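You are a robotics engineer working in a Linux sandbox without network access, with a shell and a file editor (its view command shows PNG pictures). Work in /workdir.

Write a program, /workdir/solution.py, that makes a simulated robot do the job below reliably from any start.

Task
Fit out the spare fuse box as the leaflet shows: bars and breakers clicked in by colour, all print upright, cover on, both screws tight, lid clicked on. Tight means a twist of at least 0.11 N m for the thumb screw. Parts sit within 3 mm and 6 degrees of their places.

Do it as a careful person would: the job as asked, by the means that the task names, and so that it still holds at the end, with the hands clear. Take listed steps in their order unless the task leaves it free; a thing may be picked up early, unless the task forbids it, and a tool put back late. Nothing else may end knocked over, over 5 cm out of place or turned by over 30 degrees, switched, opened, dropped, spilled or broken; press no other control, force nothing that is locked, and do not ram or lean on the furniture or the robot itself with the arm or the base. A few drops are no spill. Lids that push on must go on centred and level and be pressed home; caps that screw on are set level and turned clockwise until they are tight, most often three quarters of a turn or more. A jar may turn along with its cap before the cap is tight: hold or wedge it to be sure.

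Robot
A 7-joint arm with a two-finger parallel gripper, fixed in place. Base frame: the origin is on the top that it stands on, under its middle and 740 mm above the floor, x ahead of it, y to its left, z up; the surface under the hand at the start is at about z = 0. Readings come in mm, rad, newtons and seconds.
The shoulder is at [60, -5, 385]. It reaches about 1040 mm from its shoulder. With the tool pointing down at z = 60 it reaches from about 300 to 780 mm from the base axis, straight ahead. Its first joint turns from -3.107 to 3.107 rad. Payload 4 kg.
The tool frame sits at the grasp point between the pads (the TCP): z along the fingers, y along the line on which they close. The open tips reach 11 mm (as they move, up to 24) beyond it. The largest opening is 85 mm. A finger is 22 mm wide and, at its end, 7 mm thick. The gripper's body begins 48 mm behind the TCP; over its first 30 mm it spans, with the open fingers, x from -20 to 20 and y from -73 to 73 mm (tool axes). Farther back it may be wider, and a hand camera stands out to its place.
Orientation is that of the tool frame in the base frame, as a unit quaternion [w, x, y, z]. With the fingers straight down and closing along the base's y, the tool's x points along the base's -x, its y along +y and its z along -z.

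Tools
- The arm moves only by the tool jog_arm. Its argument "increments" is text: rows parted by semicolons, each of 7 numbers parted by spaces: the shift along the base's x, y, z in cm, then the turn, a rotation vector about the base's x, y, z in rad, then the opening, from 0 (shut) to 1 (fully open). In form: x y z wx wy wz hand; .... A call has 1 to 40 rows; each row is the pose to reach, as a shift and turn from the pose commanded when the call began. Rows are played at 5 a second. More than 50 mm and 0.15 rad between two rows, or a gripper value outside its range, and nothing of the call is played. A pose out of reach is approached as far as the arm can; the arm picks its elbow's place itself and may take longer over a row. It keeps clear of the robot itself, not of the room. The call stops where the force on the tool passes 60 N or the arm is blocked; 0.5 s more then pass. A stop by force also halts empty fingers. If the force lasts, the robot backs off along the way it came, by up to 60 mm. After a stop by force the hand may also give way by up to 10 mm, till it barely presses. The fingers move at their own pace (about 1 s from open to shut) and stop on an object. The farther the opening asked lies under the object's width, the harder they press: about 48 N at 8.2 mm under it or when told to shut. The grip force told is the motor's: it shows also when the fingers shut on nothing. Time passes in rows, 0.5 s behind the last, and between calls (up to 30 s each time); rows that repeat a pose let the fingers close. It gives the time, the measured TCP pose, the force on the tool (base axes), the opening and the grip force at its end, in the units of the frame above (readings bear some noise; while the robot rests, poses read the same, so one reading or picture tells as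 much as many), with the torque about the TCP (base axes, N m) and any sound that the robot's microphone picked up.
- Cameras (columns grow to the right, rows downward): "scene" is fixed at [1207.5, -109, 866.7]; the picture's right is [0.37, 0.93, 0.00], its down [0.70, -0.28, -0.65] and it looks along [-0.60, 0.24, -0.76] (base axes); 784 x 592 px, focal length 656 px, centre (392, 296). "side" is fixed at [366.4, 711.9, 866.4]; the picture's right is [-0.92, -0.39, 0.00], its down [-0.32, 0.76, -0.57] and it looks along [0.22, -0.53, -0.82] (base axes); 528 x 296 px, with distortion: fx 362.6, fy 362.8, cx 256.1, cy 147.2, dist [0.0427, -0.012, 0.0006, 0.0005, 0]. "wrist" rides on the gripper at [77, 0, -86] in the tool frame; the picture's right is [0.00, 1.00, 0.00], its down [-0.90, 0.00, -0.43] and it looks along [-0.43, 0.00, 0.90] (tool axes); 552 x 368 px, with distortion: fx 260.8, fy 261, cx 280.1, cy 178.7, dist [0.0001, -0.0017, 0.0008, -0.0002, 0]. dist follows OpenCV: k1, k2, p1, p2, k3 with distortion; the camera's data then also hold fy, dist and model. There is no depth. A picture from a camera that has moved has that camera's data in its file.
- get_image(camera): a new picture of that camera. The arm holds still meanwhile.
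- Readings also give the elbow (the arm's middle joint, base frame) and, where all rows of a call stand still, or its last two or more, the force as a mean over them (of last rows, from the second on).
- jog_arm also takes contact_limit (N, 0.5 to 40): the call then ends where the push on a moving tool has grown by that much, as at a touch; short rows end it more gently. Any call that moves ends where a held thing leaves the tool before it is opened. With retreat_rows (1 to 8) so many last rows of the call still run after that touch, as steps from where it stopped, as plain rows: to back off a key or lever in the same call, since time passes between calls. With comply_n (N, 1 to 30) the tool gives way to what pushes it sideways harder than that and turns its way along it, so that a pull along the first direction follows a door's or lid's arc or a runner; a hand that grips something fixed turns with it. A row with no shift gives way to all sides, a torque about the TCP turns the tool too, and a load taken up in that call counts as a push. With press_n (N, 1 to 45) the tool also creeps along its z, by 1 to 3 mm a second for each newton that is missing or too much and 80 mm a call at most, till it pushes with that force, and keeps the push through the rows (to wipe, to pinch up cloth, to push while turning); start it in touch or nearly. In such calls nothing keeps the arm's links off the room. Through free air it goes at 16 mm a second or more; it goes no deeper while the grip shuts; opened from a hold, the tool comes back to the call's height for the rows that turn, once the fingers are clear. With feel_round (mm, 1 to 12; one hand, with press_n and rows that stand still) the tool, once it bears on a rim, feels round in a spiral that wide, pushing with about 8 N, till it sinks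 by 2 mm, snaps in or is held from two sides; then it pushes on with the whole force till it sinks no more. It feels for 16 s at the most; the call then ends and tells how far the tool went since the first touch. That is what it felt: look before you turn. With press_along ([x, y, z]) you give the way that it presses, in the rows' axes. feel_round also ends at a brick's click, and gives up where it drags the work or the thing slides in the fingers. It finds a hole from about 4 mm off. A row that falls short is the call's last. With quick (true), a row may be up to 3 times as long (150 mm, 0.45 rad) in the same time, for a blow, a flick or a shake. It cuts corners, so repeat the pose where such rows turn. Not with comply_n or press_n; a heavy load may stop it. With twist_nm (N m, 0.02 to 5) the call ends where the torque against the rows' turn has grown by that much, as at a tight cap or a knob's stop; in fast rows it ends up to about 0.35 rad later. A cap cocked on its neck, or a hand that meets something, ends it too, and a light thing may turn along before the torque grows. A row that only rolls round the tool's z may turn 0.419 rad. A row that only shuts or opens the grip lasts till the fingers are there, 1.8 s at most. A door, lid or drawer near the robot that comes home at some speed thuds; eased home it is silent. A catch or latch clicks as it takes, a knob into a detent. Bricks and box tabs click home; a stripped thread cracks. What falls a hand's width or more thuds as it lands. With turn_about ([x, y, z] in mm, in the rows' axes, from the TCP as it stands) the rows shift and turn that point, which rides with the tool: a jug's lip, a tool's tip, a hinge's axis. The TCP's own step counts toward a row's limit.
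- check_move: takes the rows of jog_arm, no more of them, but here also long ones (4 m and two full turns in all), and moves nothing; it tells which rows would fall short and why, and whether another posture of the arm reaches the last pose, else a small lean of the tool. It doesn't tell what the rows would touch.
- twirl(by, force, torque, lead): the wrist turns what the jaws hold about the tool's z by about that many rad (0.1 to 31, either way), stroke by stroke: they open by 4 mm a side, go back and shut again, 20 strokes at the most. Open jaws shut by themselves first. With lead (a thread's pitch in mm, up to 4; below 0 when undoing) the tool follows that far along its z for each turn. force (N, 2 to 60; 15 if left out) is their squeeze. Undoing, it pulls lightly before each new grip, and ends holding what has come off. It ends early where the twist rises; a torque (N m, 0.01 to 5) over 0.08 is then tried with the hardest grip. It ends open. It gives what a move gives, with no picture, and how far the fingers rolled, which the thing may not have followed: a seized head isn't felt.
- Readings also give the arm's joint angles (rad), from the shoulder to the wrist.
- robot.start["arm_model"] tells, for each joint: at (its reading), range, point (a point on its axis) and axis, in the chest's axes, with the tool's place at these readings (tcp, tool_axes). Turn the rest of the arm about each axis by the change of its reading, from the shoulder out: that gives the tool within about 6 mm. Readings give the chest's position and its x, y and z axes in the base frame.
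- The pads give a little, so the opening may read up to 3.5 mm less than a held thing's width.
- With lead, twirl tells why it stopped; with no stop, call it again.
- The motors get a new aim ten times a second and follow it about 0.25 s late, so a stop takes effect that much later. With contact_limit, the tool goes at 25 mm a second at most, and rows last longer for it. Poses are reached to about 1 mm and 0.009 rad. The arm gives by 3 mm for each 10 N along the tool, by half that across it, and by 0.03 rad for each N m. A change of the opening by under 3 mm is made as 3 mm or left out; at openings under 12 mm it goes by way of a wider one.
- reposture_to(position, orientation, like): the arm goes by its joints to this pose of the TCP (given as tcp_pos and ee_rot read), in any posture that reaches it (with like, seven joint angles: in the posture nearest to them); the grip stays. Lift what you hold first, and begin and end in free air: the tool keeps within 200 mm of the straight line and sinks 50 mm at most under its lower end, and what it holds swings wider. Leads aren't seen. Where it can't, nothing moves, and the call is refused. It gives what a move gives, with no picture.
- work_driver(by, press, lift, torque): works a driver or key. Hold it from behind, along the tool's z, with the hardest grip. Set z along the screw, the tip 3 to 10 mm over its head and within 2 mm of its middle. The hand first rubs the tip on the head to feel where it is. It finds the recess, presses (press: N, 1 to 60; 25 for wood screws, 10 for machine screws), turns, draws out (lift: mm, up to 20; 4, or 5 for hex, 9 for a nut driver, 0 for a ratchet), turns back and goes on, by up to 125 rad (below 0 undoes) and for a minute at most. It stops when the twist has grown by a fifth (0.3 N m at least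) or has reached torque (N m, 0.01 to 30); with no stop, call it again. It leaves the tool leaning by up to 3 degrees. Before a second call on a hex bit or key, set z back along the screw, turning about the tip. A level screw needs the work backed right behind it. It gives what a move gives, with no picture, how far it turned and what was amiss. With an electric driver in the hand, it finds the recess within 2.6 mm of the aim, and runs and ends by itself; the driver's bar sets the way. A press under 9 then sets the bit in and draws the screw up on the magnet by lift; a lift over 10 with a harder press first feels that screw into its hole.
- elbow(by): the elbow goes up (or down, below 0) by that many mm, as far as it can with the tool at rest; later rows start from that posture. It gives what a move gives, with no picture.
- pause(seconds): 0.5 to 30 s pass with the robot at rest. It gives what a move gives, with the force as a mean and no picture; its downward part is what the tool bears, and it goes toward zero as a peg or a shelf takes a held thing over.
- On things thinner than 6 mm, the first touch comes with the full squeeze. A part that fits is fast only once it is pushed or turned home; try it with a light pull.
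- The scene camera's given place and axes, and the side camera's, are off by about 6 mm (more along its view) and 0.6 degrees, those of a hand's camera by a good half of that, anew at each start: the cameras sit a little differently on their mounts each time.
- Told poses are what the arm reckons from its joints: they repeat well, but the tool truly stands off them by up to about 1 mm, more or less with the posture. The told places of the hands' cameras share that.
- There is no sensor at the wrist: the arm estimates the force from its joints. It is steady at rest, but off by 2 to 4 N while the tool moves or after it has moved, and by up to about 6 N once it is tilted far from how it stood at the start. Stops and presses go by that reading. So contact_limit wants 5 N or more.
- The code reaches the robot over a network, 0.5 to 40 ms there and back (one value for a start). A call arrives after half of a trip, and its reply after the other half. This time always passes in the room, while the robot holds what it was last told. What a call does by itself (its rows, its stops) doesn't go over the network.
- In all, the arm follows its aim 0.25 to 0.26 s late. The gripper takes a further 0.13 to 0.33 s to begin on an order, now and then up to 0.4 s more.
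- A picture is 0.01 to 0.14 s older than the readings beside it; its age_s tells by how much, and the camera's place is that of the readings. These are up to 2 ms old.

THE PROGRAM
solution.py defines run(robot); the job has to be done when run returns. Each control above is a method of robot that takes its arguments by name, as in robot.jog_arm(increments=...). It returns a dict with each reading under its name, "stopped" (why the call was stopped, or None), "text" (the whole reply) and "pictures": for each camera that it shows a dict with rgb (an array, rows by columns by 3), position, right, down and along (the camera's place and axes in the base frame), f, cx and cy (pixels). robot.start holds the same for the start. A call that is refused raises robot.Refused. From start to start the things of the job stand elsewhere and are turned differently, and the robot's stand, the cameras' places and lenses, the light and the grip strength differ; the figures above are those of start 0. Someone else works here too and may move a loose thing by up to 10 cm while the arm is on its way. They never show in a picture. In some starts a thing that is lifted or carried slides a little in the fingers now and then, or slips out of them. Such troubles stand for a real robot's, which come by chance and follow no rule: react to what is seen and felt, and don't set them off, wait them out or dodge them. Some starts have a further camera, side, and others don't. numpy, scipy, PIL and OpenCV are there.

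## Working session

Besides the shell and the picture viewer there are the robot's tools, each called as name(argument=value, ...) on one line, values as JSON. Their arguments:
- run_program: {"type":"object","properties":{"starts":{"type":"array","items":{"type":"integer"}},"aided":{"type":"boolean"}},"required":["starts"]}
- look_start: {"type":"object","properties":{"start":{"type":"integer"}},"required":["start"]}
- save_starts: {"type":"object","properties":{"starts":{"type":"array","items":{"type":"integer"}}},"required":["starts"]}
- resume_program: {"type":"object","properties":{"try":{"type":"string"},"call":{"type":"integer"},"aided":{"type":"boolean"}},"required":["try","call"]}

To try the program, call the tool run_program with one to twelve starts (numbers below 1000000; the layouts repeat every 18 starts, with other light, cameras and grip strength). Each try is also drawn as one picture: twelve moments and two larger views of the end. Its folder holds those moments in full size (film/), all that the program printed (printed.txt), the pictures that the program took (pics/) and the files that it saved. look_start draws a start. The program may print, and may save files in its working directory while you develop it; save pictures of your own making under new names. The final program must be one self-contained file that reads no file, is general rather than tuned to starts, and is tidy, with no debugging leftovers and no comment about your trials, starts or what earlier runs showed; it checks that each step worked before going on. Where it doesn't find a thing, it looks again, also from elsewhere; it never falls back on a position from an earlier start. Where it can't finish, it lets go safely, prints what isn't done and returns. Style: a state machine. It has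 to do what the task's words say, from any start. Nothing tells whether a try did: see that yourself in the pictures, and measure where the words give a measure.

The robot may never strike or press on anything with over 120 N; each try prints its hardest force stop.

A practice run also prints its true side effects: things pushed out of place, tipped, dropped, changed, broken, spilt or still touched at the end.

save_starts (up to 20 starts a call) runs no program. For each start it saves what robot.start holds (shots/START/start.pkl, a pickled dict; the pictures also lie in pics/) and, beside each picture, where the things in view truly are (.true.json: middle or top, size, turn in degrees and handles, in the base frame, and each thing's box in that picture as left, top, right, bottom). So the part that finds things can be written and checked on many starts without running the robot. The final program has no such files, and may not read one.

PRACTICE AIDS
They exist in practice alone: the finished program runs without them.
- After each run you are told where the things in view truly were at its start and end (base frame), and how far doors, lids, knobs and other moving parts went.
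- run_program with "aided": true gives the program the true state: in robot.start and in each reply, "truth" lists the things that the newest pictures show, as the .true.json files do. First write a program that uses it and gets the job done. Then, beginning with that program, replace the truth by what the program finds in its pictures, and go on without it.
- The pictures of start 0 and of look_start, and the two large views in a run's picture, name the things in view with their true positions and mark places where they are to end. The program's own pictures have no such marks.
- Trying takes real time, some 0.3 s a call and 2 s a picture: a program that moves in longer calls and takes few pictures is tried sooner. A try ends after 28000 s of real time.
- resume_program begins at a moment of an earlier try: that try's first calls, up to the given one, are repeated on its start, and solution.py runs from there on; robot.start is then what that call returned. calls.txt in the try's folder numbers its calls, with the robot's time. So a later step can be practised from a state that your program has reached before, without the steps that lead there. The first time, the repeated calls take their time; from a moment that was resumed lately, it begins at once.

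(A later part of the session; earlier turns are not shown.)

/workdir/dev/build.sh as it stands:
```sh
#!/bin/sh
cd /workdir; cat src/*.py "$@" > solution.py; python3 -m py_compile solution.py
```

```bash
cd /workdir; cat src/65_plan.py src/70_eye.py
```

```text
# ----------------------------------------------------------------------------
# Planning grips, regrasps, viewpoints and routes
# ----------------------------------------------------------------------------

LEAST_GAP = 1.8
MOST_LEAN = 62 * DEG
STANDOFF = 90.0
# One row per grip: the tool's pose in the thing, the width held, a merit, and a number shared by like grips.
Grips = namedtuple('Grips', 'tool width merit group')
# A grip, where the thing is to go with it, and whether that is its place.
Plan = namedtuple('Plan', 'tool width goal final')


def only(grips, which):
    return Grips(*(field[which] for field in grips))


def opening_for(width):
    return min(FULL_OPEN, width + 10)


@lru_cache(maxsize=None)
def grips_of(kind):
    """All the ways in which the pads can take a thing without the hand meeting it elsewhere."""
    rows = []
    for rank, (axis, (low, high), first, second) in enumerate(kind.faces):
        across, one, two = np.roll(np.eye(3), -axis, 0)
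        face = grid([(low + high) / 2], spread(*first, 1), spread(*second, 1)) @ [across, one, two]
        width = float(high - low)
        whole = min(np.ptp(first), 20) * min(np.ptp(second), 20)
        tools, merits, groups = [], [], []
        for group, (tilt, side) in enumerate(grid(np.arange(0, 360, 7.5) * DEG, [-1, 1])):
            way = np.cos(tilt) * one + np.sin(tilt) * two
            rot = np.array([np.cross(side * across, way), side * across, way]).T
            aside, _, deep = ((face - face.mean(0)) @ rot).T
            wide = max(np.ptp(first), np.ptp(second)) > 45
            if wide:
                offsets = grid(np.arange(-60, 61, 6.0), np.arange(-60, 61, 3.0))
            else:
                offsets = grid([-9, -6, -4, -2, -1, 0, 1, 2, 4, 6, 9], deep.max() + np.arange(-14.5, 7, 1.0))
            touch = (np.abs(aside - offsets[:, :1]) < PAD_HALF) & (np.abs(deep - offsets[:, 1:] + 12) < 12)
            share = touch.sum(1) / whole
            off_middle = np.linalg.norm(touch @ (face - face.mean(0)), axis=1) / (touch.sum(1) + 1)
            merit = np.sqrt(share) - 0.005 * off_middle - (0 if wide else 0.01) * np.abs(offsets[:, 0]) - 0.15 * (rank > 0)
            keep = share > 0.2
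            tools.append(poses(rot, face.mean(0) + (offsets[keep] - [0, tip_reach(width)]) @ rot.T[::2]))
            merits.append(merit[keep])
            groups.append(np.full(keep.sum(), 100 * rank + group))
        tools, merits, groups = map(np.concatenate, (tools, merits, groups))
        keep = clearance(hand_boxes(width + 2), tools, boxes_of(kind.shape.hulls), 2.0) > 0.8
        rows.append((tools[keep], np.full(keep.sum(), width), merits[keep], groups[keep]))
    return Grips(*map(np.concatenate, zip(*rows)))


@lru_cache(maxsize=None)
def clears(kind, rest):
    """Which of the grips keep the hand above the level top on which the thing is set down."""
    grips = grips_of(kind)
    tools = shift(z=SCREW_RISE * (kind is SCREW and rest == 0)) @ kind.rests[rest] @ grips.tool
    result = tools[:, 2, 2] < -np.cos(MOST_LEAN)
    for width in np.unique(grips.width):
        which = np.flatnonzero(result & (grips.width == width))
        corners = corners_of(hand_boxes(width)).reshape(-1, 3)
        result[which] = (tools[which, 2, :3] @ corners.T + tools[which, 2, 3:]).min(1) > LEAST_GAP - GROUND_GIVE / 2
    return result


@lru_cache(maxsize=None)
def ladder(kind):
    """The rests from which a thing can be stood up, the nearest first, each with the grips that lead on from it."""
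    rungs, reached = {}, clears(kind, 0)
    for _ in range(2):
        for rest in range(1, len(kind.rests)):
            if rest not in rungs and (clears(kind, rest) & reached).any():
                rungs[rest] = only(grips_of(kind), clears(kind, rest) & reached)
        reached = np.any([reached] + [clears(kind, rest) for rest in rungs], 0)
    return rungs


def way_out(tools):
    """The direction in which the open hand leaves a grip: between straight back and straight up."""
    across = tools[..., :3, 1]
    return unit(unit(Z - across * across[..., 2:]) - tools[..., :3, 2])


def backed(tools, distance):
    return poses(tools[..., :3, :3], tools[..., :3, 3] + distance * way_out(tools))


def centred(held, grip):
    """The pose in the tool that a thing takes as the pads, at about the planned grip, shut on it."""
    middle, across = apply(held, grip[:3, 3]), held[:3, :3] @ grip[:3, 1]
    return nudged(held, np.r_[-middle[1] * Y, rotation_vector(swing(across, Y))], middle)


def raised(frame, height):
    return shift(z=max(0, height - frame[2, 3])) @ frame


def best_of_groups(grips, count):
    order = np.lexsort((-grips.merit, grips.group))
    rank = np.arange(len(order)) - np.searchsorted(grips.group[order], grips.group[order])
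    return only(grips, order[rank < count])


def best_few(grips, count):
    grips = best_of_groups(grips, 1)
    return only(grips, np.argsort(-grips.merit)[:count])


class Planner:
    def __init__(self, bench, kinematics):
        self.bench, self.kinematics = bench, kinematics

    def merits(self, tools, widths, obstacles):
        """How well the hand can come to grips at these poses and leave them; minus infinity where it can't."""
        ease, down = np.zeros(len(tools)), tools[:, 2, 2] < -np.cos(MOST_LEAN)
        if down.any():
            ease[down] = np.minimum(*(self.kinematics.ease(backed(tools[down], distance)) for distance in (0, STANDOFF)))
        room = np.where(ease > 0, 6.0, -1)
        if (ease > 0).any():
            room[ease > 0] = clearance(FOREARM, self.kinematics.forearms(tools[ease > 0]), obstacles, 36.0) - 30
        for width in np.unique(widths):
            opening = opening_for(width)
            for gape, distance in ((width, 0), (opening, 0), (opening, 12), (opening, 30), (opening, 55), (opening, STANDOFF)):
                left = np.flatnonzero((widths == width) & (room > LEAST_GAP))
                room[left] = np.minimum(room[left], clearance(hand_boxes(gape), backed(tools[left], distance), obstacles, 6.0))
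        lean = np.arccos(np.clip(-tools[:, 2, 2], -1, 1))
        return np.where(room > LEAST_GAP, 0.3 * np.sqrt(np.abs(room) / 6) + 0.3 * ease - 0.25 * lean ** 2, -np.inf)

    def table(self, thing, grips, frames):
        """The merit of the hand's pose for each pose of the thing and each grip."""
        tools = (np.reshape(frames, (-1, 1, 4, 4)) @ grips.tool).reshape(-1, 4, 4)
        merits = self.merits(tools, np.tile(grips.width, len(frames)), self.bench.obstacles(thing))
        return merits.reshape(len(frames), len(grips.width))

    def usable(self, thing, grips, frames):
        """Those of the grips that work in one of these poses of the thing, with that merit added."""
        merits = self.table(thing, grips, frames).max(0)
        return only(grips._replace(merit=grips.merit + merits), np.isfinite(merits))

    def pair(self, thing, grips, goals, bonus, final):
        """The best plan that puts the thing with one of the grips at one of the goals, or None."""
        merits = self.table(thing, grips, goals) + grips.merit + np.reshape(bonus, (-1, 1))
        if not np.isfinite(merits).any():
            return None
        goal, grip = np.unravel_index(merits.argmax(), merits.shape)
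        return Plan(grips.tool[grip], grips.width[grip], goals[goal], final)

    def spots(self, thing, rest, *grip_sets):
        """Poses in which the thing can be set down on the board, in reach with a grip of each set, and a bonus for each."""
        bench = self.bench
        lying = shift(*-apply(thing.kind.rests[rest], thing.shape.middle)[:2], 10) @ thing.kind.rests[rest]
        x, y, yaw = grid(span(-400, 400, 25), span(-125, 125, 25), np.arange(0, 360, 22.5) * DEG).T
        goals = poses(rotations(np.outer(yaw, Z)), np.c_[x, y, 0 * x]) @ lying
        inside = (BOARD.bounds[1, :2] - np.abs(goals[:, :2, :3] @ thing.shape.corners.T + goals[:, :2, 3:]).max(2)).min(1)
        goals = bench.board @ goals
        loose = joined([boxes_of(shape.hulls, frame) for shape, frame in bench.others(thing) if shape is not BOARD])
        room = clearance(boxes_of(thing.shape.bounds), goals, loose, 45.0)
        bonus = (0.3 * room / 45 + 0.2 * np.minimum(inside, 45) / 45
                 - np.abs(np.linalg.norm(goals[:, :2, 3], axis=1) - 550) / 1500
                 - np.linalg.norm(goals[:, :2, 3] - thing.middle[:2], axis=1) / 3000)
        ease = np.min([self.kinematics.ease(goals[:, None] @ best_few(grips, 8).tool).reshape(len(goals), -1).max(1)
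                       for grips in grip_sets], 0)
        usable = np.flatnonzero((inside > 4) & (room > 8) & (ease > 0))
        chosen = usable[distinct(thing.shape, goals[usable], (bonus + 0.3 * ease)[usable], 400, 12)]
        return goals[chosen], bonus[chosen]

    def set_down(self, thing, rest, onward):
        """A plan that sets the thing down in one of its rests, where one of the onward grips can take it."""
        grips = self.usable(thing, only(grips_of(thing.kind), clears(thing.kind, rest)), [thing.pose])
        if not len(grips.merit) or not len(onward.merit):
            return None
        onward = best_few(onward, 12)
        goals, bonus = self.spots(thing, rest, grips, onward)
        if not len(goals):
            return None
        bonus = bonus + (self.table(thing, onward, goals) + onward.merit).max(1)
        best = np.argsort(-bonus)[:max(1, min(120, np.isfinite(bonus).sum()))]
        return self.pair(thing, best_few(grips, 24), goals[best], bonus[best], False)

    def lay_aside(self, thing, tool, width):
        """A plan that sets a held thing down with the grip that the hand has on it, or None."""
        thing.pose = thing.kind.canonical(thing.pose, -tool[:3, 2])
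        grip = Grips((inverse(thing.pose) @ tool)[None], np.array([width]), np.zeros(1), np.zeros(1))
        for rest in range(thing.kind is SCREW, len(thing.kind.rests)):
            goals, bonus = self.spots(thing, rest, grip)
            plan = self.pair(thing, grip, goals, bonus, False) if len(goals) else None
            if plan:
                return plan
        return None

    def plan(self, thing):
        """The next move of a thing: to its place, else to stand upright, else to lie where it can be stood up."""
        kind, grips = thing.kind, grips_of(thing.kind)
        goals = self.bench.box.pose @ thing.place @ kind.spins
        final = only(grips, (grips.tool[:, 2, 2] < 1e-6 - np.cos(kind.slant)) & (grips.group < 100))
        final = only(final, np.isfinite(self.table(thing, final, goals[::1 if kind.turns else 3]).max(0)))
        thing.pose = kind.canonical(thing.pose, Z)
        if kind is SCREW and abs(thing.pose[2, 2]) > 0.9:
            thing.pose = self.easiest_spin(thing, grips)
        plan = self.pair(thing, best_of_groups(self.usable(thing, final, [thing.pose]), 40 if kind.turns else 6), goals, 0, True)
        if kind is not SCREW:
            plan = plan or self.set_down(thing, 0, final)
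        for rest, onward in ladder(kind).items():
            plan = plan or self.set_down(thing, rest, onward)
        return plan

    def easiest_spin(self, thing, grips):
        """The pose of a round thing that stands, so turned about its axis that its grips are best had."""
        frames, grips = thing.pose @ thing.kind.spins[:12], best_of_groups(grips, 4)
        return frames[(self.table(thing, grips, frames) + grips.merit).max(1).argmax()]

    def viewpoint(self, point, distance, tool, camera, load, obstacles, unlike=()):
        """A pose near the tool's that has a point in clear view, from another side than some eyes; or None."""
        heading, lean = grid(np.arange(0, 360, 15) * DEG, np.array([-25, -12, 0, 15, 30, 45]) * DEG).T
        rot = np.array([tool_rotation(*angles) for angles in zip(heading, lean)])
        eyes = point - distance * rot @ unit(camera[:3, 2] - 0.08 * camera[:3, 1])
        tools = poses(rot, eyes - rot @ camera[:3, 3])
        ease = self.kinematics.ease(tools)
        cost = np.array([gap(tool, other)[1] for other in tools]) * 0.3 + 0.6 * np.abs(lean + 0.1) - ease
        for eye in unlike:
            cost += 3 * np.maximum(0.5 - np.arccos(np.clip(unit(eyes - point) @ unit(eye - point), -1, 1)), 0)
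        usable = (ease > 0.1) & (clearance(load, tools, obstacles, 25.0) >= 25)
        usable &= clearance(FOREARM, self.kinematics.forearms(tools), obstacles, 35.0) >= 35
        others = [(shape, frame) for shape, frame in self.bench.others()
                  if np.linalg.norm(apply(frame, shape.middle) - point) > 20]
        for index in np.flatnonzero(usable):
            cost[index] += 2 * hidden(eyes[index], point[None] + 5 * Z, others)[0]
        return tools[np.where(usable, cost, np.inf).argmin()] if usable.any() else None

    def route(self, start, joints, target, load, obstacles, onward=()):
        """Poses that lead up, across and down to the target and let the arm go on from there; or None."""
        kinematics, best = self.kinematics, (np.inf, None)
        ways = [lambda a, b, roll=roll: line(a, b, extra_roll=roll) for roll in (0, 2 * np.pi, -2 * np.pi)]
        ways.insert(1, lambda a, b: kinematics.sweep(kinematics.follow(joints, line(start, a))[-1], a, b))
        for way, lowest in itertools.product(ways, (20, 160)):
            for height in range(lowest if self.bench.leaflet is not None else 300, 420, 20):
                up, over = raised(start, height), raised(target, height)
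                cruise = way(up, over)
                if clearance(load, refined([up] + cruise), obstacles, 16.0).min() >= 16:
                    break
            else:
                continue
            rise = line(start, up) + [up] if height > start[2, 3] else []
            descent = [over] + line(over, target) if height > target[2, 3] else []
            path = rise + cruise + descent
            strain = kinematics.strain(joints, path + list(onward), obstacles)
            if strain + 0.02 * len(path) < best[0]:
                best = (strain + 0.02 * len(path), path)
            if strain < 0.3:
                break
        return best[1]


# ----------------------------------------------------------------------------
# Keeping track of the things with the wrist camera
# ----------------------------------------------------------------------------

FOUND = 0.3         # the least score of a fit that is believed
IN_SIGHT = 0.2      # the same for a thing that is known to be there
IN_HAND = np.array([1, 0.15, 1, 0.15, 1, 0.15])


class Eye:
    def __init__(self, arm, bench):
        self.arm, self.bench = arm, bench
        self.gain, self.mount, self.calibrated = np.ones(3), np.eye(4), False
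        self.told = inverse(arm.tool) @ View(arm.reading['pictures']['wrist'], self.gain).told

    @property
    def camera(self):
        """The camera's pose in the tool."""
        return self.told @ self.mount

    def picture(self, camera):
        return self.arm.robot.get_image(camera=camera)['pictures'][camera]

    def look(self, held=None):
        """A new view. held: the thing between the pads, if any."""
        view, tool = View(self.picture('wrist'), self.gain, self.mount), self.arm.tool
        mask_hand(view, tool, self.arm.opening, held and apply(inverse(tool) @ held.pose, held.shape.corners))
        return view

    def balance(self, views):
        """Sets the colours by the mat in these views, and returns them so corrected."""
        self.gain = colour_gain([view.picture for view in views])
        balanced = [View(view.picture, self.gain, self.mount) for view in views]
        for new, old in zip(balanced, views):
            new.clear = old.clear
        return balanced

    def refit(self, thing, views, reach=4, frame=None):
        """The fit of a thing that rests near where it is thought to be: squarely on a face, unless it is seen to lean."""
        frame = thing.pose if frame is None else frame
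        shape, others, reaches = thing.shape, self.bench.others(thing), (2 * reach, reach, 2, 2)
        square = fit(shape, thing.kind.levelled(frame), views, others, [6, 6, 0.5, 0.002, 0.002, 0.1], reaches)
        leaning = fit(shape, frame, views, others, [6, 6, 1.0, 0.05, 0.05, 0.1], reaches)
        square, leaning = rated(shape, square, views), rated(shape, leaning, views)
        return leaning if leaning.score > square.score + 0.05 else square

    def track(self, thing, view, earlier=()):
        """Brings a thing's pose up to date from a new view. False if it has been moved or is gone."""
        shape, others = thing.shape, self.bench.others(thing)
        stayed = self.refit(thing, [view])
        if thing.fitted and stayed.count < 100:
            return True
        guesses = poses(np.eye(3), grid(*[span(-100, 100, 5)] * 2, [0])) @ thing.pose
        other = best_fit(shape, guesses, [view], others, LEVEL)
        if stayed.score < FOUND or other.score > stayed.score + 0.1 and gap(other.pose, stayed.pose)[0] > 5:
            return False
        if earlier:
            jointly = self.refit(thing, [*earlier, view], 2)
            alone = rated(shape, fit(shape, jointly.pose, [view], others, [0.3] * 3 + [0.002] * 3, (2,)), [view])
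            stayed = jointly if alone.score > stayed.score - 0.12 else stayed
        self.bench.put(thing, stayed.pose)
        return True

    def find(self, thing, views, places):
        """Searches the views for a thing. False if it doesn't show."""
        others = self.bench.others(thing)
        results = [search(thing.kind, views, others, places)]
        if thing.pose is not None:
            results.append(self.refit(thing, views))
        if thing.kind.tumbles and max([result.score for result in results if result] + [0]) < FOUND + 0.1:
            results.append(search(thing.kind, views, others, places, anyhow=True))
        best = max(filter(None, results), key=lambda result: result.score, default=None)
        if best is None or best.score < FOUND:
            return False
        self.bench.put(thing, self.refit(thing, views, 2, best.pose).pose)
        return True

    def in_hand(self, thing, view):
        """The fit of a thing between the pads, and whether it has slid from where it was thought to be."""
        shape, others, across = thing.shape, self.bench.others(thing), self.arm.tool[:3, 1]
        aside = unit(np.cross(across, thing.middle - view.eye))
        axes = np.array([aside, across, np.cross(aside, across)]).T
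        freedom = IN_HAND * [1, 1, 0.05 if thing.kind is SCREW else 1, 1, 1, 1]      # a screw hardly shows its distance
        stayed = rated(shape, fit(shape, thing.pose, [view], others, [0.5] * 3 + [0.012] * 3, (3, 2), axes), [view])
        frames, scores = climb(shape, np.tile(thing.pose, (10, 1, 1)), [view], freedom, (5, 5, 4, 3, 2, 1.5), axes)
        slid = max((rated(shape, fit(shape, frame, [view], others, freedom * [4, 4, 4, 0.1, 0.1, 0.1], (4, 2, 2), axes), [view])
                    for frame in [thing.pose, *frames[np.argsort(-scores)[:3]]]), key=lambda result: result.score)
        return (slid, True) if slid.score > stayed.score + 0.08 else (stayed, False)
```

```bash
cd /workdir; cat src/80_job.py; cat dev/p1.py
```

```text
# ----------------------------------------------------------------------------
# The job, as a state machine
# ----------------------------------------------------------------------------

TOUCH = 7.0             # N by which the force grows where a guarded move meets something
MOST_PUSH = 50.0        # N
SQUEEZE = 10.0          # mm under a thing's width that give the full grip
FEEL = [(0, 0), (0, 0.8), (0, -0.8), (0.8, 0), (-0.8, 0), (0, 1.6), (0, -1.6), (1, 1), (-1, -1), (1, -1), (-1, 1)]
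TWIST = 0.17            # N m, with a margin over what counts as tight
PITCH = 0.7
SCREW_TURN = SCREW_RISE / PITCH * 2 * np.pi
MOST_SETBACKS = 8       # for one part
MOST_PICKS = 60         # in all


class Trouble(Exception):
    """A step didn't work out. retry: the state to go on with, if the usual recovery isn't needed."""

    def __init__(self, reason, retry=None):
        super().__init__(reason)
        self.retry = retry


class Job:
    """Each state is a method that does one step, checks it and returns the next state."""

    def __init__(self, robot):
        self.arm, self.bench = Arm(robot), Bench()
        self.eye = Eye(self.arm, self.bench)
        self.planner = Planner(self.bench, self.arm.kinematics)
        self.part = self.bench.box      # the thing that is being worked on
        self.views = []                 # those that have shown it where it now lies
        self.plan = None
        self.held = None                # its pose in the tool while it is in the hand
        self.gripped = None             # that pose as it was when the fingers shut, or after the last slide
        self.picks = 0
        self.turned = {screw.name: 0.0 for screw in self.bench.screws}
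        self.tight = set()

    def run(self, state):
        while state is not None:
            try:
                state = state()
            except (Trouble, self.arm.robot.Refused) as trouble:
                state = self.after(trouble, state)

    def after(self, trouble, state):
        """The state that follows a setback."""
        print(f'{self.part.name}: {trouble}')
        self.part.setbacks += 1
        if state == self.give_up:
            return self.report
        if self.part.setbacks > MOST_SETBACKS or self.picks > MOST_PICKS:
            return self.give_up
        if self.bench.leaflet is None:
            return self.find_board
        return getattr(trouble, 'retry', None) or self.recover

    # Moves that the states share

    def load(self):
        """The bulk of the hand with what it holds."""
        sets = [hand_boxes(round(max(self.arm.opening, self.arm.asked)))]
        return joined(sets + ([] if self.held is None else [boxes_of(self.part.shape.hulls, self.held)]))

    def obstacles(self):
        return self.bench.obstacles(None if self.held is None else self.part)

    def carry(self):
        """Lets the held part follow the hand, if it is still in it."""
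        if self.held is not None:
            self.part.pose = self.arm.tool @ self.held
            if not self.arm.holds(self.plan.width):
                raise Trouble('it has left the fingers')

    def route(self, target, onward=()):
        self.arm.lift_elbow()
        return self.planner.route(self.arm.tool, self.arm.joints, target, self.load(), self.obstacles(), onward)

    def follow(self, path):
        arrived = self.arm.play(path + path[-1:])
        self.carry()
        if not arrived or gap(self.arm.tool, path[-1])[0] > 8:
            raise Trouble('the arm was held up')

    def travel(self, target, onward=()):
        """Goes round all obstacles to a pose; if need be, by way of a new posture high over the board."""
        arm = self.arm
        path = self.route(target, onward)
        if path is None:
            hub = arm.kinematics.hub(arm.tool, self.bench.board[:3, 3])
            self.follow(self.route(hub) or line(arm.tool, pose(arm.tool[:3, :3], hub[:3, 3])))
            arm.repose(arm.kinematics.hub(target, self.bench.board[:3, 3]))
            path = self.route(target, onward)
        if path is None:
            raise Trouble('no way leads there')
        self.follow(path)

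    def step_to(self, target, step=15.0, **options):
        """A short straight move. False if it was stopped."""
        arrived = self.arm.move(target, step, **options)
        self.carry()
        return arrived

    def rise(self, height):
        self.arm.play([shift(z=min(way, height)) @ self.arm.tool for way in (3, 8, 16, 28, 45, 70, 100)] + [shift(z=height) @ self.arm.tool])
        self.carry()

    def back_off(self, distance):
        self.arm.play([backed(self.arm.tool, min(way, distance)) for way in (8, 20, 40, 65, STANDOFF, STANDOFF)])

    def let_go(self):
        """Opens the fingers and backs away."""
        self.arm.set_fingers(opening_for(self.plan.width))
        self.held = None
        self.back_off(STANDOFF)

    def push(self):
        """Presses straight down, giving way to the sides, till something clicks; then takes the load off."""
        arm = self.arm
        arm.nudge((0, 0, 1))
        aim, zero, top = arm.tool[:3, 3], arm.force, arm.tool[2, 3]
        inward = -unit(aim * [1, 1, 0])
        while not arm.clicked and arm.force[2] - zero[2] < MOST_PUSH and arm.tool[2, 3] > top - 9:
            bearing = arm.force[2] - zero[2] > 3
            offset = 0.2 * (arm.force - zero) * [1, 1, 0] * bearing + 0.8 * inward * bearing - 3 * Z
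            aim = aim + offset
            if not arm.nudge(offset):
                aim = arm.tool[:3, 3]
                break
        arm.nudge(arm.tool[:3, 3] - aim)
        self.carry()

    # Looks that the states share

    def look(self):
        return self.eye.look(None if self.held is None else self.part)

    def look_from(self, point, distance, heading, pitch):
        """Looks at a point along a heading, so far below the level."""
        camera = self.eye.camera
        rot = tool_rotation(heading, np.pi / 2 - pitch - angle_between(camera[:3, 2], Z))
        self.travel(pose(rot, point - rot @ (camera[:3, 3] + distance * camera[:3, 2])))
        return self.look()

    def look_round(self, point, distance, count):
        """Views of a point from several sides."""
        views = []
        for _ in range(count):
            target = self.planner.viewpoint(point, distance, self.arm.tool, self.eye.camera, self.load(),
                                            self.obstacles(), [view.eye for view in views])
            if target is not None:
                self.travel(target)
                views.append(self.look())
        return views

    def sweep(self):
        """Views from above that cover the board."""
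        board = self.bench.board
        stops = [apply(board, (x, 20, 0)) for x in (270, 90, -90, -250)]
        if np.linalg.norm(stops[0] - self.arm.tool[:3, 3]) > np.linalg.norm(stops[-1] - self.arm.tool[:3, 3]):
            stops.reverse()
        return [self.look_from(stop, 370, yaw_of(board) + np.pi / 2, 88 * DEG) for stop in stops]

    def scour(self, thing):
        """Looks for a missing thing from nearer by, all over the board and beside it."""
        stops = [(x, 150) for x in (400, 200, -300)] + [(x, -70) for x in (-380, -190, 0, 190, 380)]
        for x, y in stops:
            point = apply(self.bench.board, (x, y, 10))
            if self.eye.find(thing, self.look_round(point, 260, 2), self.bench.places(point, 220)):
                return True
        return False

    def look_at_held(self):
        """Takes a picture and finds how the part sits between the pads; None if it doesn't show there."""
        self.part.pose = self.arm.tool @ self.gripped
        view = self.look()
        result, slid = self.eye.in_hand(self.part, view)
        if result.score < IN_SIGHT:
            return None
        self.part.pose, self.held = result.pose, inverse(self.arm.tool) @ result.pose
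        if slid:
            self.gripped = self.held
        return view

    def goal(self):
        """The part's pose in its place, turned as it is planned to arrive."""
        goals = self.bench.box.pose @ self.part.place @ self.part.kind.spins
        return min(goals, key=lambda goal: gap(goal, self.plan.goal)[1])

    def lined_up(self, offset, most):
        """Whether the part is over its place, shifted by an offset, and turned as it should be."""
        miss, angle = self.part.kind.misfit(self.part.pose, self.bench.over(self.goal(), offset))
        return np.linalg.norm(miss[:2]) < most and angle < (3 if self.part.kind.turns else 6) * DEG

    def look_at_both(self):
        """Brings the poses of the held part and of the box up to date."""
        view = self.look_at_held()
        if view is None:
            raise Trouble('it does not show in the hand')
        if not self.eye.track(self.bench.anchor, view):
            raise Trouble('the box is not where it was')
        tool = self.goal() @ inverse(self.held)
        if clearance(hand_boxes(self.plan.width), tool, self.obstacles())[0] < 0:
            raise Trouble('it has slid too far in the fingers')

    # States: getting to know the bench

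    def find_board(self):
        arm, bench = self.arm, self.bench
        self.follow(line(arm.tool, raised(arm.tool, 390)))
        for swing_by in (0.6, -1.2, 0.6):
            bench.board = find_board([self.eye.picture('scene')])
            if bench.board is not None:
                return self.find_leaflet
            self.follow(line(arm.tool, turn(Z, swing_by) @ arm.tool))
        raise Trouble('its board does not show')

    def find_leaflet(self):
        """The leaflet stands tall beside the board; the arm keeps high till it knows where."""
        bench = self.bench
        heading = yaw_of(bench.board) + np.pi / 2
        self.arm.repose(pose(tool_rotation(heading), apply(bench.board, (0, -40, 390))))
        self.eye.balance([self.look()])
        views = []
        for x in (0, 120, -120):
            views.append(self.look_from(apply(bench.board, (x, 230, 140)), 330, heading, 40 * DEG))
            result = find_leaflet(views, bench.board)
            if result.score > IN_SIGHT:
                bench.leaflet = result.pose
                return self.survey
        raise Trouble('its leaflet does not show')

    def survey(self):
        bench, eye = self.bench, self.eye
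        views = eye.balance(self.sweep())
        if not eye.find(bench.anchor, views, bench.places()) and not self.scour(bench.anchor):
            raise Trouble('the box does not show')
        if not eye.calibrated:
            heading, middle = yaw_of(bench.board) + np.pi / 2, apply(bench.box.pose, (0, 0, 10))
            views += [self.look_from(middle, 260, heading + side, pitch * DEG)
                      for side, pitch in ((np.pi / 2, 65), (0, 70), (-np.pi / 2, 75))]
            eye.mount, bench.box.pose = calibrate(BOX.shape, bench.box.pose, views, eye.mount)
            bench.board = fit(BOARD, bench.board, views[:4], (), (20, 20, 0.01, 1e-4, 1e-4, 0.05), (16, 8, 4, 2)).pose
            eye.calibrated = True
        for thing in [bench.cover, *bench.modules[::-1], *bench.bars, bench.holder, *bench.screws, bench.lid]:
            if not thing.fitted:
                eye.find(thing, views, bench.places())
        return self.choose

    def choose(self):
        """Takes up the leaflet's next step."""
        for step in self.bench.steps:
            left = [part for part in step if not part.fitted]
            loose = [part for part in step if part.kind is SCREW and part.name not in self.tight]
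            if left or loose:
                self.part = min(left or loose, key=lambda part: part.setbacks)
                return self.locate if left else self.tighten
        return self.finish

    # States: picking up

    def locate(self):
        part, bench = self.part, self.bench
        if part.pose is None and not self.scour(part):
            raise Trouble('it does not show')
        self.views = self.look_round(part.middle, 170 + part.shape.radius, 2)
        if not self.eye.find(part, self.views, bench.places(part.middle, 130)):
            part.pose = None
            raise Trouble('it is not where it was')
        return self.reach

    def reach(self):
        arm, part = self.arm, self.part
        self.picks += 1
        self.plan = self.planner.plan(part)
        if self.plan is None or self.picks > MOST_PICKS:
            raise Trouble('no grip can be had')
        arm.asked = opening_for(self.plan.width)
        grip = part.pose @ self.plan.tool
        self.travel(backed(grip, STANDOFF), [grip])
        return self.approach

    def approach(self):
        """Comes to the grip in stages, and looks after each whether the part is still there."""
        part, plan = self.part, self.plan
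        for distance in (STANDOFF, 35, 0):
            free = distance == STANDOFF or self.step_to(backed(part.pose @ plan.tool, distance), contact_limit=TOUCH)
            self.views.append(self.look())
            if not (free and self.eye.track(part, self.views[-1], self.views[:-1])):
                self.back_off(STANDOFF - distance)
                raise Trouble('it is not where it was' if free else 'the hand met something', self.locate)
        return self.grasp

    def grasp(self):
        arm, part, plan = self.arm, self.part, self.plan
        self.held = self.gripped = centred(inverse(arm.tool) @ part.pose, plan.tool)
        arm.set_fingers(max(0, plan.width - SQUEEZE))
        if not arm.holds(plan.width):
            self.let_go()
            raise Trouble('the fingers did not shut on it', self.locate)
        self.rise(60)
        if self.look_at_held() is None:
            raise Trouble('it does not show in the hand')
        return self.bring if plan.final else self.set_down

    def set_down(self):
        goal = self.plan.goal
        tool = goal @ inverse(self.held)
        self.travel(shift(z=30) @ tool, [tool])
        self.look_at_held()
        tool = goal @ inverse(self.held)
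        if self.step_to(shift(z=8) @ tool, contact_limit=TOUCH):
            self.step_to(shift(z=-3) @ tool, 1.5, contact_limit=5)
        self.let_go()
        self.part.pose = goal
        return self.locate

    # States: fitting

    def bring(self):
        """Takes the part to just over its place, and looks at both at each halt."""
        first, *halts = self.part.approach
        tool = self.goal() @ inverse(self.held)
        self.travel(self.bench.over(tool, first), [tool])
        self.look_at_both()
        for offset in halts + halts[-1:] * 2:
            if not self.step_to(self.bench.over(self.goal(), offset) @ inverse(self.held), contact_limit=TOUCH):
                self.rise(50)
                raise Trouble('it met something over its place', self.bring)
            self.look_at_both()
            if offset == halts[-1] and self.lined_up(offset, 2.0):
                return self.seat
        raise Trouble('it does not line up with its place')

    def seat(self):
        """Lowers the part till it bears; where it lands on an edge, tries again a little aside."""
        arm, part, bench = self.arm, self.part, self.bench
        arm.clicked = False
        tool, height = self.goal() @ inverse(self.held), part.approach[-1][2] - 3
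        for aside in FEEL:
            self.step_to(bench.over(tool, (*aside, height + 1.5)), 5)
            self.step_to(bench.over(tool, (*aside, -4)), 2, contact_limit=TOUCH)
            height = arm.tool[2, 3] - tool[2, 3]
            if height < part.proud:
                break
            self.step_to(shift(z=2) @ arm.tool)
        if not arm.clicked and (height >= part.proud or self.look_at_held() is None or not self.lined_up((0, 0, 0), 2.5)):
            self.rise(60)
            raise Trouble('it does not go into its place', self.bring if part.setbacks % 2 == 0 else None)
        return self.press

    def press(self):
        """Clicks the part in with the grip that the hand has on it, if that is near its middle, and lets go."""
        arm, part = self.arm, self.part
        if part.kind.knob is not None and not arm.clicked and abs(self.plan.tool[0, 3]) < 12:
            self.push()
        else:
            arm.nudge((0, 0, 2))
        self.let_go()
        if part.kind.knob is None:
            return self.check
        return self.note if arm.clicked else self.poke

    def poke(self):
        """Clicks the part in with the shut fingers."""
        arm, part = self.arm, self.part
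        goal = self.goal()
        point = apply(goal, part.kind.knob) + tip_reach(0) * Z
        tool = max((pose(tool_rotation(yaw_of(goal) + side), point) for side in (np.pi / 2, -np.pi / 2)),
                   key=lambda tool: arm.kinematics.ease(tool)[0])
        arm.asked = 0
        self.travel(shift(z=30) @ tool, [tool])
        if self.step_to(shift(z=8) @ tool, contact_limit=TOUCH):
            self.step_to(shift(z=-3) @ tool, 2, contact_limit=TOUCH)
            self.push()
        home = arm.tool[2, 3] - tool[2, 3]
        self.rise(80)
        if not arm.clicked:
            raise Trouble(f'it did not click, and stands {home:.1f} mm proud', self.locate)
        return self.note

    def check(self):
        """Looks whether a part that doesn't click has stayed in its place."""
        part, goal = self.part, self.goal()
        part.pose = goal
        views = self.look_round(part.middle, 170 + part.shape.radius, 2)
        found = self.eye.find(part, views, self.bench.places(part.middle, 130))
        miss, angle = part.kind.misfit(part.pose, goal)
        if not found or np.linalg.norm(miss) > 3.5 or angle > (3 if part.kind.turns else 15) * DEG:
            raise Trouble('it has not stayed in its place', self.locate)
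        return self.note

    def note(self):
        self.part.fitted = True
        self.bench.put(self.bench.box, self.bench.box.pose)
        return self.choose

    def tighten(self):
        """Twirls the screw down, and tries the twist once more after it has stopped."""
        arm, screw = self.arm, self.part
        sunk = min(SCREW_RISE, self.turned[screw.name] / SCREW_TURN * SCREW_RISE)
        arm.asked = 32
        for height in (60, 0):
            point = apply(screw.pose, (0, 0, 17.5 + tip_reach(19) - sunk))
            tool = pose(tool_rotation(np.arctan2(point[1], point[0]) + np.pi), point)
            if height:
                self.travel(shift(z=height) @ tool, [tool])
                if not self.eye.track(self.bench.anchor, self.look()):
                    raise Trouble('the box is not where it was')
            elif not self.step_to(tool, contact_limit=TOUCH):
                raise Trouble('the hand met something')
        firm = 0
        while firm < 2 and self.turned[screw.name] < 2 * SCREW_TURN:
            reply = arm.call('twirl', by=31, torque=TWIST, lead=PITCH)
            self.turned[screw.name] += float(reply['fingers rolled'])
            if reply['stopped'] and 'torque asked' not in reply['stopped']:
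                arm.asked = arm.opening
                raise Trouble(reply['stopped'])
            firm = firm + 1 if reply['stopped'] and (not firm or float(reply['fingers rolled']) < 0.5) else bool(reply['stopped'])
        arm.asked = 32
        self.rise(80)
        if firm < 2:
            self.turned[screw.name], screw.fitted = 0.0, False
            raise Trouble('its thread has not taken', self.locate)
        if self.turned[screw.name] < 0.6 * SCREW_TURN:
            raise Trouble('it binds before it is down', self.tighten)
        self.tight.add(screw.name)
        return self.choose

    # States: setbacks and the end

    def recover(self):
        """Frees the hand and looks the bench over anew."""
        arm, bench, part = self.arm, self.bench, self.part
        if self.held is not None and arm.holds(self.plan.width):
            self.rise(60)
            self.eye.find(bench.anchor, self.look_round(bench.box.middle, 330, 2), bench.places(bench.box.middle, 130))
            self.look_at_held()
            plan = self.planner.lay_aside(part, arm.tool, self.plan.width)
            if plan is None:
                raise Trouble('there is no room to set it down', self.bring if self.plan.final else self.set_down)
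            self.plan = plan
            self.held = self.gripped = inverse(plan.tool)
            return self.set_down
        if self.held is not None:
            self.held = part.pose = None
            arm.set_fingers(opening_for(self.plan.width))
        self.back_off(STANDOFF)
        return self.survey

    def give_up(self):
        """Lowers what the hand holds till it bears on something, lets go and stands clear."""
        if self.held is not None:
            self.arm.move(shift(z=-apply(self.part.pose, self.part.shape.corners)[:, 2].min()) @ self.arm.tool, 5, contact_limit=TOUCH)
            self.let_go()
        self.back_off(STANDOFF)
        return self.report

    def finish(self):
        self.rise(100)
        return self.report

    def report(self):
        undone = [f'{part.name} not fitted' for part in self.bench.parts if not part.fitted]
        undone += [f'{screw.name} not tight' for screw in self.bench.screws if screw.name not in self.tight]
        print('Not done: ' + ', '.join(undone) if undone else 'The fuse box is fitted out.')


def run(robot):
    job = Job(robot)
    job.run(job.find_board)
exec(open('/workdir/dev/lib.py').read())
import os
def mk(n):
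    st=pickle.load(open(f'/workdir/runs/006_start{n}/start.pk','rb')); W=pickle.load(open(f'dev/w{n}.pk','rb')); b=Bench(); b.board,b.leaflet=pickle.load(open(f'dev/b{n}.pk','rb'))
    for t,k in zip(b.things,'box holder bbar gbar main green red blue yellow purple cover screw screw2 lid'.split()): t.pose=W[k] if t.kind is not SCREW else t.kind.levelled(W[k])
    return b,Planner(b,Kinematics(st))
if __name__=='__main__':
  for n in map(int,sys.argv[1:]):
    b,P=mk(n); s=''; K=P.kinematics
    T=pose(tool_rotation(yaw_of(b.board)+np.pi/2),apply(b.board,(0,-40,300))); q=K.follow(K.postures(T)[0][0],[T])[0]
    def go(T2,load,ob,on):
        global T,q,s
        t0=time.time(); path=P.route(T,q,T2,load,ob,[on])
        if path is None: s+=' NOROUTE'; q=K.follow(K.postures(T2)[0][0],[T2])[0]
        else: q=K.follow(q,path)[-1]
        if abs(q[2])>1.2: s+=f' q3={q[2]:.1f}'
        if abs(q[2])>.5:
            qa=K.follow(K.postures(T2)[0][0],[T2])[0]
            if abs(qa[6]-q[6])>2: s+=' flip'
            q=qa
        if time.time()-t0>3: s+=f' r{time.time()-t0:.0f}s'
        T=T2
    for p in b.parts:
        s+=f' |{p.name.split()[0]}'
        for i in range(4):
            if os.environ.get('ONLY','') not in p.name: break
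            t0=time.time(); pl=P.plan(p)
            if pl is None: s+=' NONE'; break
            a,c=p.pose@pl.tool,pl.goal@pl.tool
            if not(pl.final and 'breaker' in p.name): s+=f" {np.arccos(min(1,-a[2,2]))/DEG:.0f}>{np.arccos(min(1,-c[2,2]))/DEG:.0f}"+(f'({time.time()-t0:.0f}s)' if time.time()-t0>2 else '')+(f'x{pl.tool[0,3]:.0f}' if p.name in('cover','lid') else '')
            go(backed(a,90),hand_boxes(round(opening_for(pl.width))),b.obstacles(),a)
            T=shift(z=60)@a; q=K.follow(q,[a,T])[-1]
            go(b.over(c,p.approach[0]) if pl.final else shift(z=30)@c,joined([hand_boxes(round(pl.width)),boxes_of(p.shape.hulls,inverse(pl.tool))]),b.obstacles(p),c)
            T=backed(c,90); q=K.follow(q,[c,T])[-1]
            p.pose=pl.goal
            if pl.final: break
        p.fitted=True; b.put(b.box,b.box.pose)
    print(n,s,flush=True)
```

```bash
cd /workdir; cat dev/res.py; cat dev/lg.sh dev/lf.sh; export OMP_NUM_THREADS=1 OPENBLAS_NUM_THREADS=1; (nohup python3 dev/p1.py 3 4 0 1 7 9 10 16 17 > /tmp/p1.txt 2>&1 &); ls runs; ls runs/012*/ | grep s03
```

```text
# res.py run snapshot_call resume_call [exp.py | state]
import sys,glob,pickle,subprocess,os
d=sorted(glob.glob(f'/workdir/runs/{sys.argv[1]}*'))[0]; c=int(sys.argv[2])
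f=sorted(glob.glob(f'{d}/s{c:04d}_*.pk'),key=os.path.getmtime)[-1]; state=f.split('/')[-1][6:-3]
pic=dict(pickle.load(open(sorted(glob.glob(f'{d}/v*.pk'))[0],'rb'))['picture'],rgb=None)
blob=pickle.dumps((pickle.load(open(f'{d}/start.pk','rb')),pickle.load(open(f,'rb')),pic,int(sys.argv[3])))
a=sys.argv[4] if len(sys.argv)>4 else state
code=open(a).read() if a.endswith('.py') else f'def main(job): job.run(job.{a})\n'
open('/workdir/dev/_r.py','w').write(f'RESUME = {blob!r}\n'+code)
subprocess.run(['/workdir/dev/build.sh','dev/hook.py','dev/_r.py']); print(d.split('/')[-1],state)
#!/bin/sh
# lg.sh run [from-pattern] : brief log
cat /workdir/runs/$1*/log.txt | sed -n "/${2:-.}/,\$p" | grep -v "picture v\|jog_ax[0-9]*  -> [^F]*F[^w]*w[0-9.]* *$\|== choose" | sed 's/  */ /g; s/\[ /[/g; s/ \]/]/g; s/([0-9].[0-9]s)//' | cut -c1-${3:-200}
#!/bin/sh
# lf.sh run [from] [width]: full log
cat /workdir/runs/$1*/log.txt | sed -n "/${2:-.}/,\$p" | grep -v "refit" | sed 's/  */ /g; s/\[ /[/g; s/ \]/]/g; s/([0-9].[0-9]s)//' | cut -c1-${3:-220}
002_start4
003_start5
004_start5
005_start5
006_start0
006_start1
006_start10
006_start14
006_start16
006_start17
006_start3
006_start4
006_start7
006_start9
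007_start1
008_start1
009_start1
010_start1
011_start1
012_start1
013_start1
014_start1
015_start1
016_start1
017_start1
018_start1
019_start1
020_start1
021_start1
022_start1
s0354_bring.pk
s0360_seat.pk
s0362_leave.pk
s0365_choose.pk
s0365_locate.pk
s0369_reach.pk
s0370_approach.pk
s0375_grasp.pk
s0378_set_down.pk
```

```bash
cd /workdir; python3 dev/res.py 012 365 365 locate
```

```text
012_start1 locate
```

resume_program(try="012_start1", call=365)

```text
start 1: the program ran to its end; ended at 1237 s after 163 calls; force stops 0; side effects: none; picture: runs/023_start1/film.png
truly, at the start (base frame, mm): spare fuse box middle [593.0, 56.0, 39.0], turned 135.0 degrees; fuse box cover middle [862.0, -83.0, 36.0], turned 135.0 degrees; blue neutral bar middle [761.0, 130.0, 16.0], turned -54.0 degrees; green earth bar middle [647.0, 217.0, 16.0], turned 94.0 degrees; wide main switch module middle [378.0, 450.0, 26.0], turned 135.0 degrees; six amp breaker middle [367.0, 304.0, 48.0], turned 135.0 degrees; ten amp breaker middle [463.0, 209.0, 48.0], turned 135.0 degrees; twenty amp breaker middle [481.0, 349.0, 48.0], turned 135.0 degrees; twenty-five amp breaker middle [415.0, 257.0, 48.0], turned 135.0 degrees; thirty-two amp breaker middle [434.0, 396.0, 48.0], turned 135.0 degrees; thumb screw middle [404.0, 96.0, 20.0], turned 146.0 degrees; thumb screw middle [276.0, 114.0, 10.0], turned 163.0 degrees; smoked lid middle [754.0, -217.0, 20.0], turned -22.0 degrees; fuse box leaflet middle [390.0, -135.0, 133.0], turned 141.0 degrees
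truly, at the end (base frame, mm): spare fuse box middle [593.0, 56.0, 39.0], turned 135.0 degrees; fuse box cover middle [593.0, 55.0, 58.0], turned 135.0 degrees; wide main switch module middle [625.0, 25.0, 56.0], turned 135.0 degrees; six amp breaker middle [606.0, 44.0, 56.0], turned 136.0 degrees; ten amp breaker middle [593.0, 56.0, 56.0], turned 136.0 degrees; twenty amp breaker middle [581.0, 69.0, 56.0], turned 136.0 degrees; twenty-five amp breaker middle [568.0, 81.0, 56.0], turned 136.0 degrees; thirty-two amp breaker middle [555.0, 94.0, 56.0], turned 136.0 degrees; thumb screw middle [519.0, 130.0, 72.0], turned 50.0 degrees; thumb screw middle [668.0, -18.0, 72.0], turned -100.0 degrees; smoked lid middle [593.0, 55.0, 89.0], turned -44.0 degrees; fuse box board middle [618.0, 81.0, 13.0], turned 135.0 degrees; fuse box leaflet middle [390.0, -135.0, 133.0], turned 141.0 degrees
The fuse box is fitted out.
```

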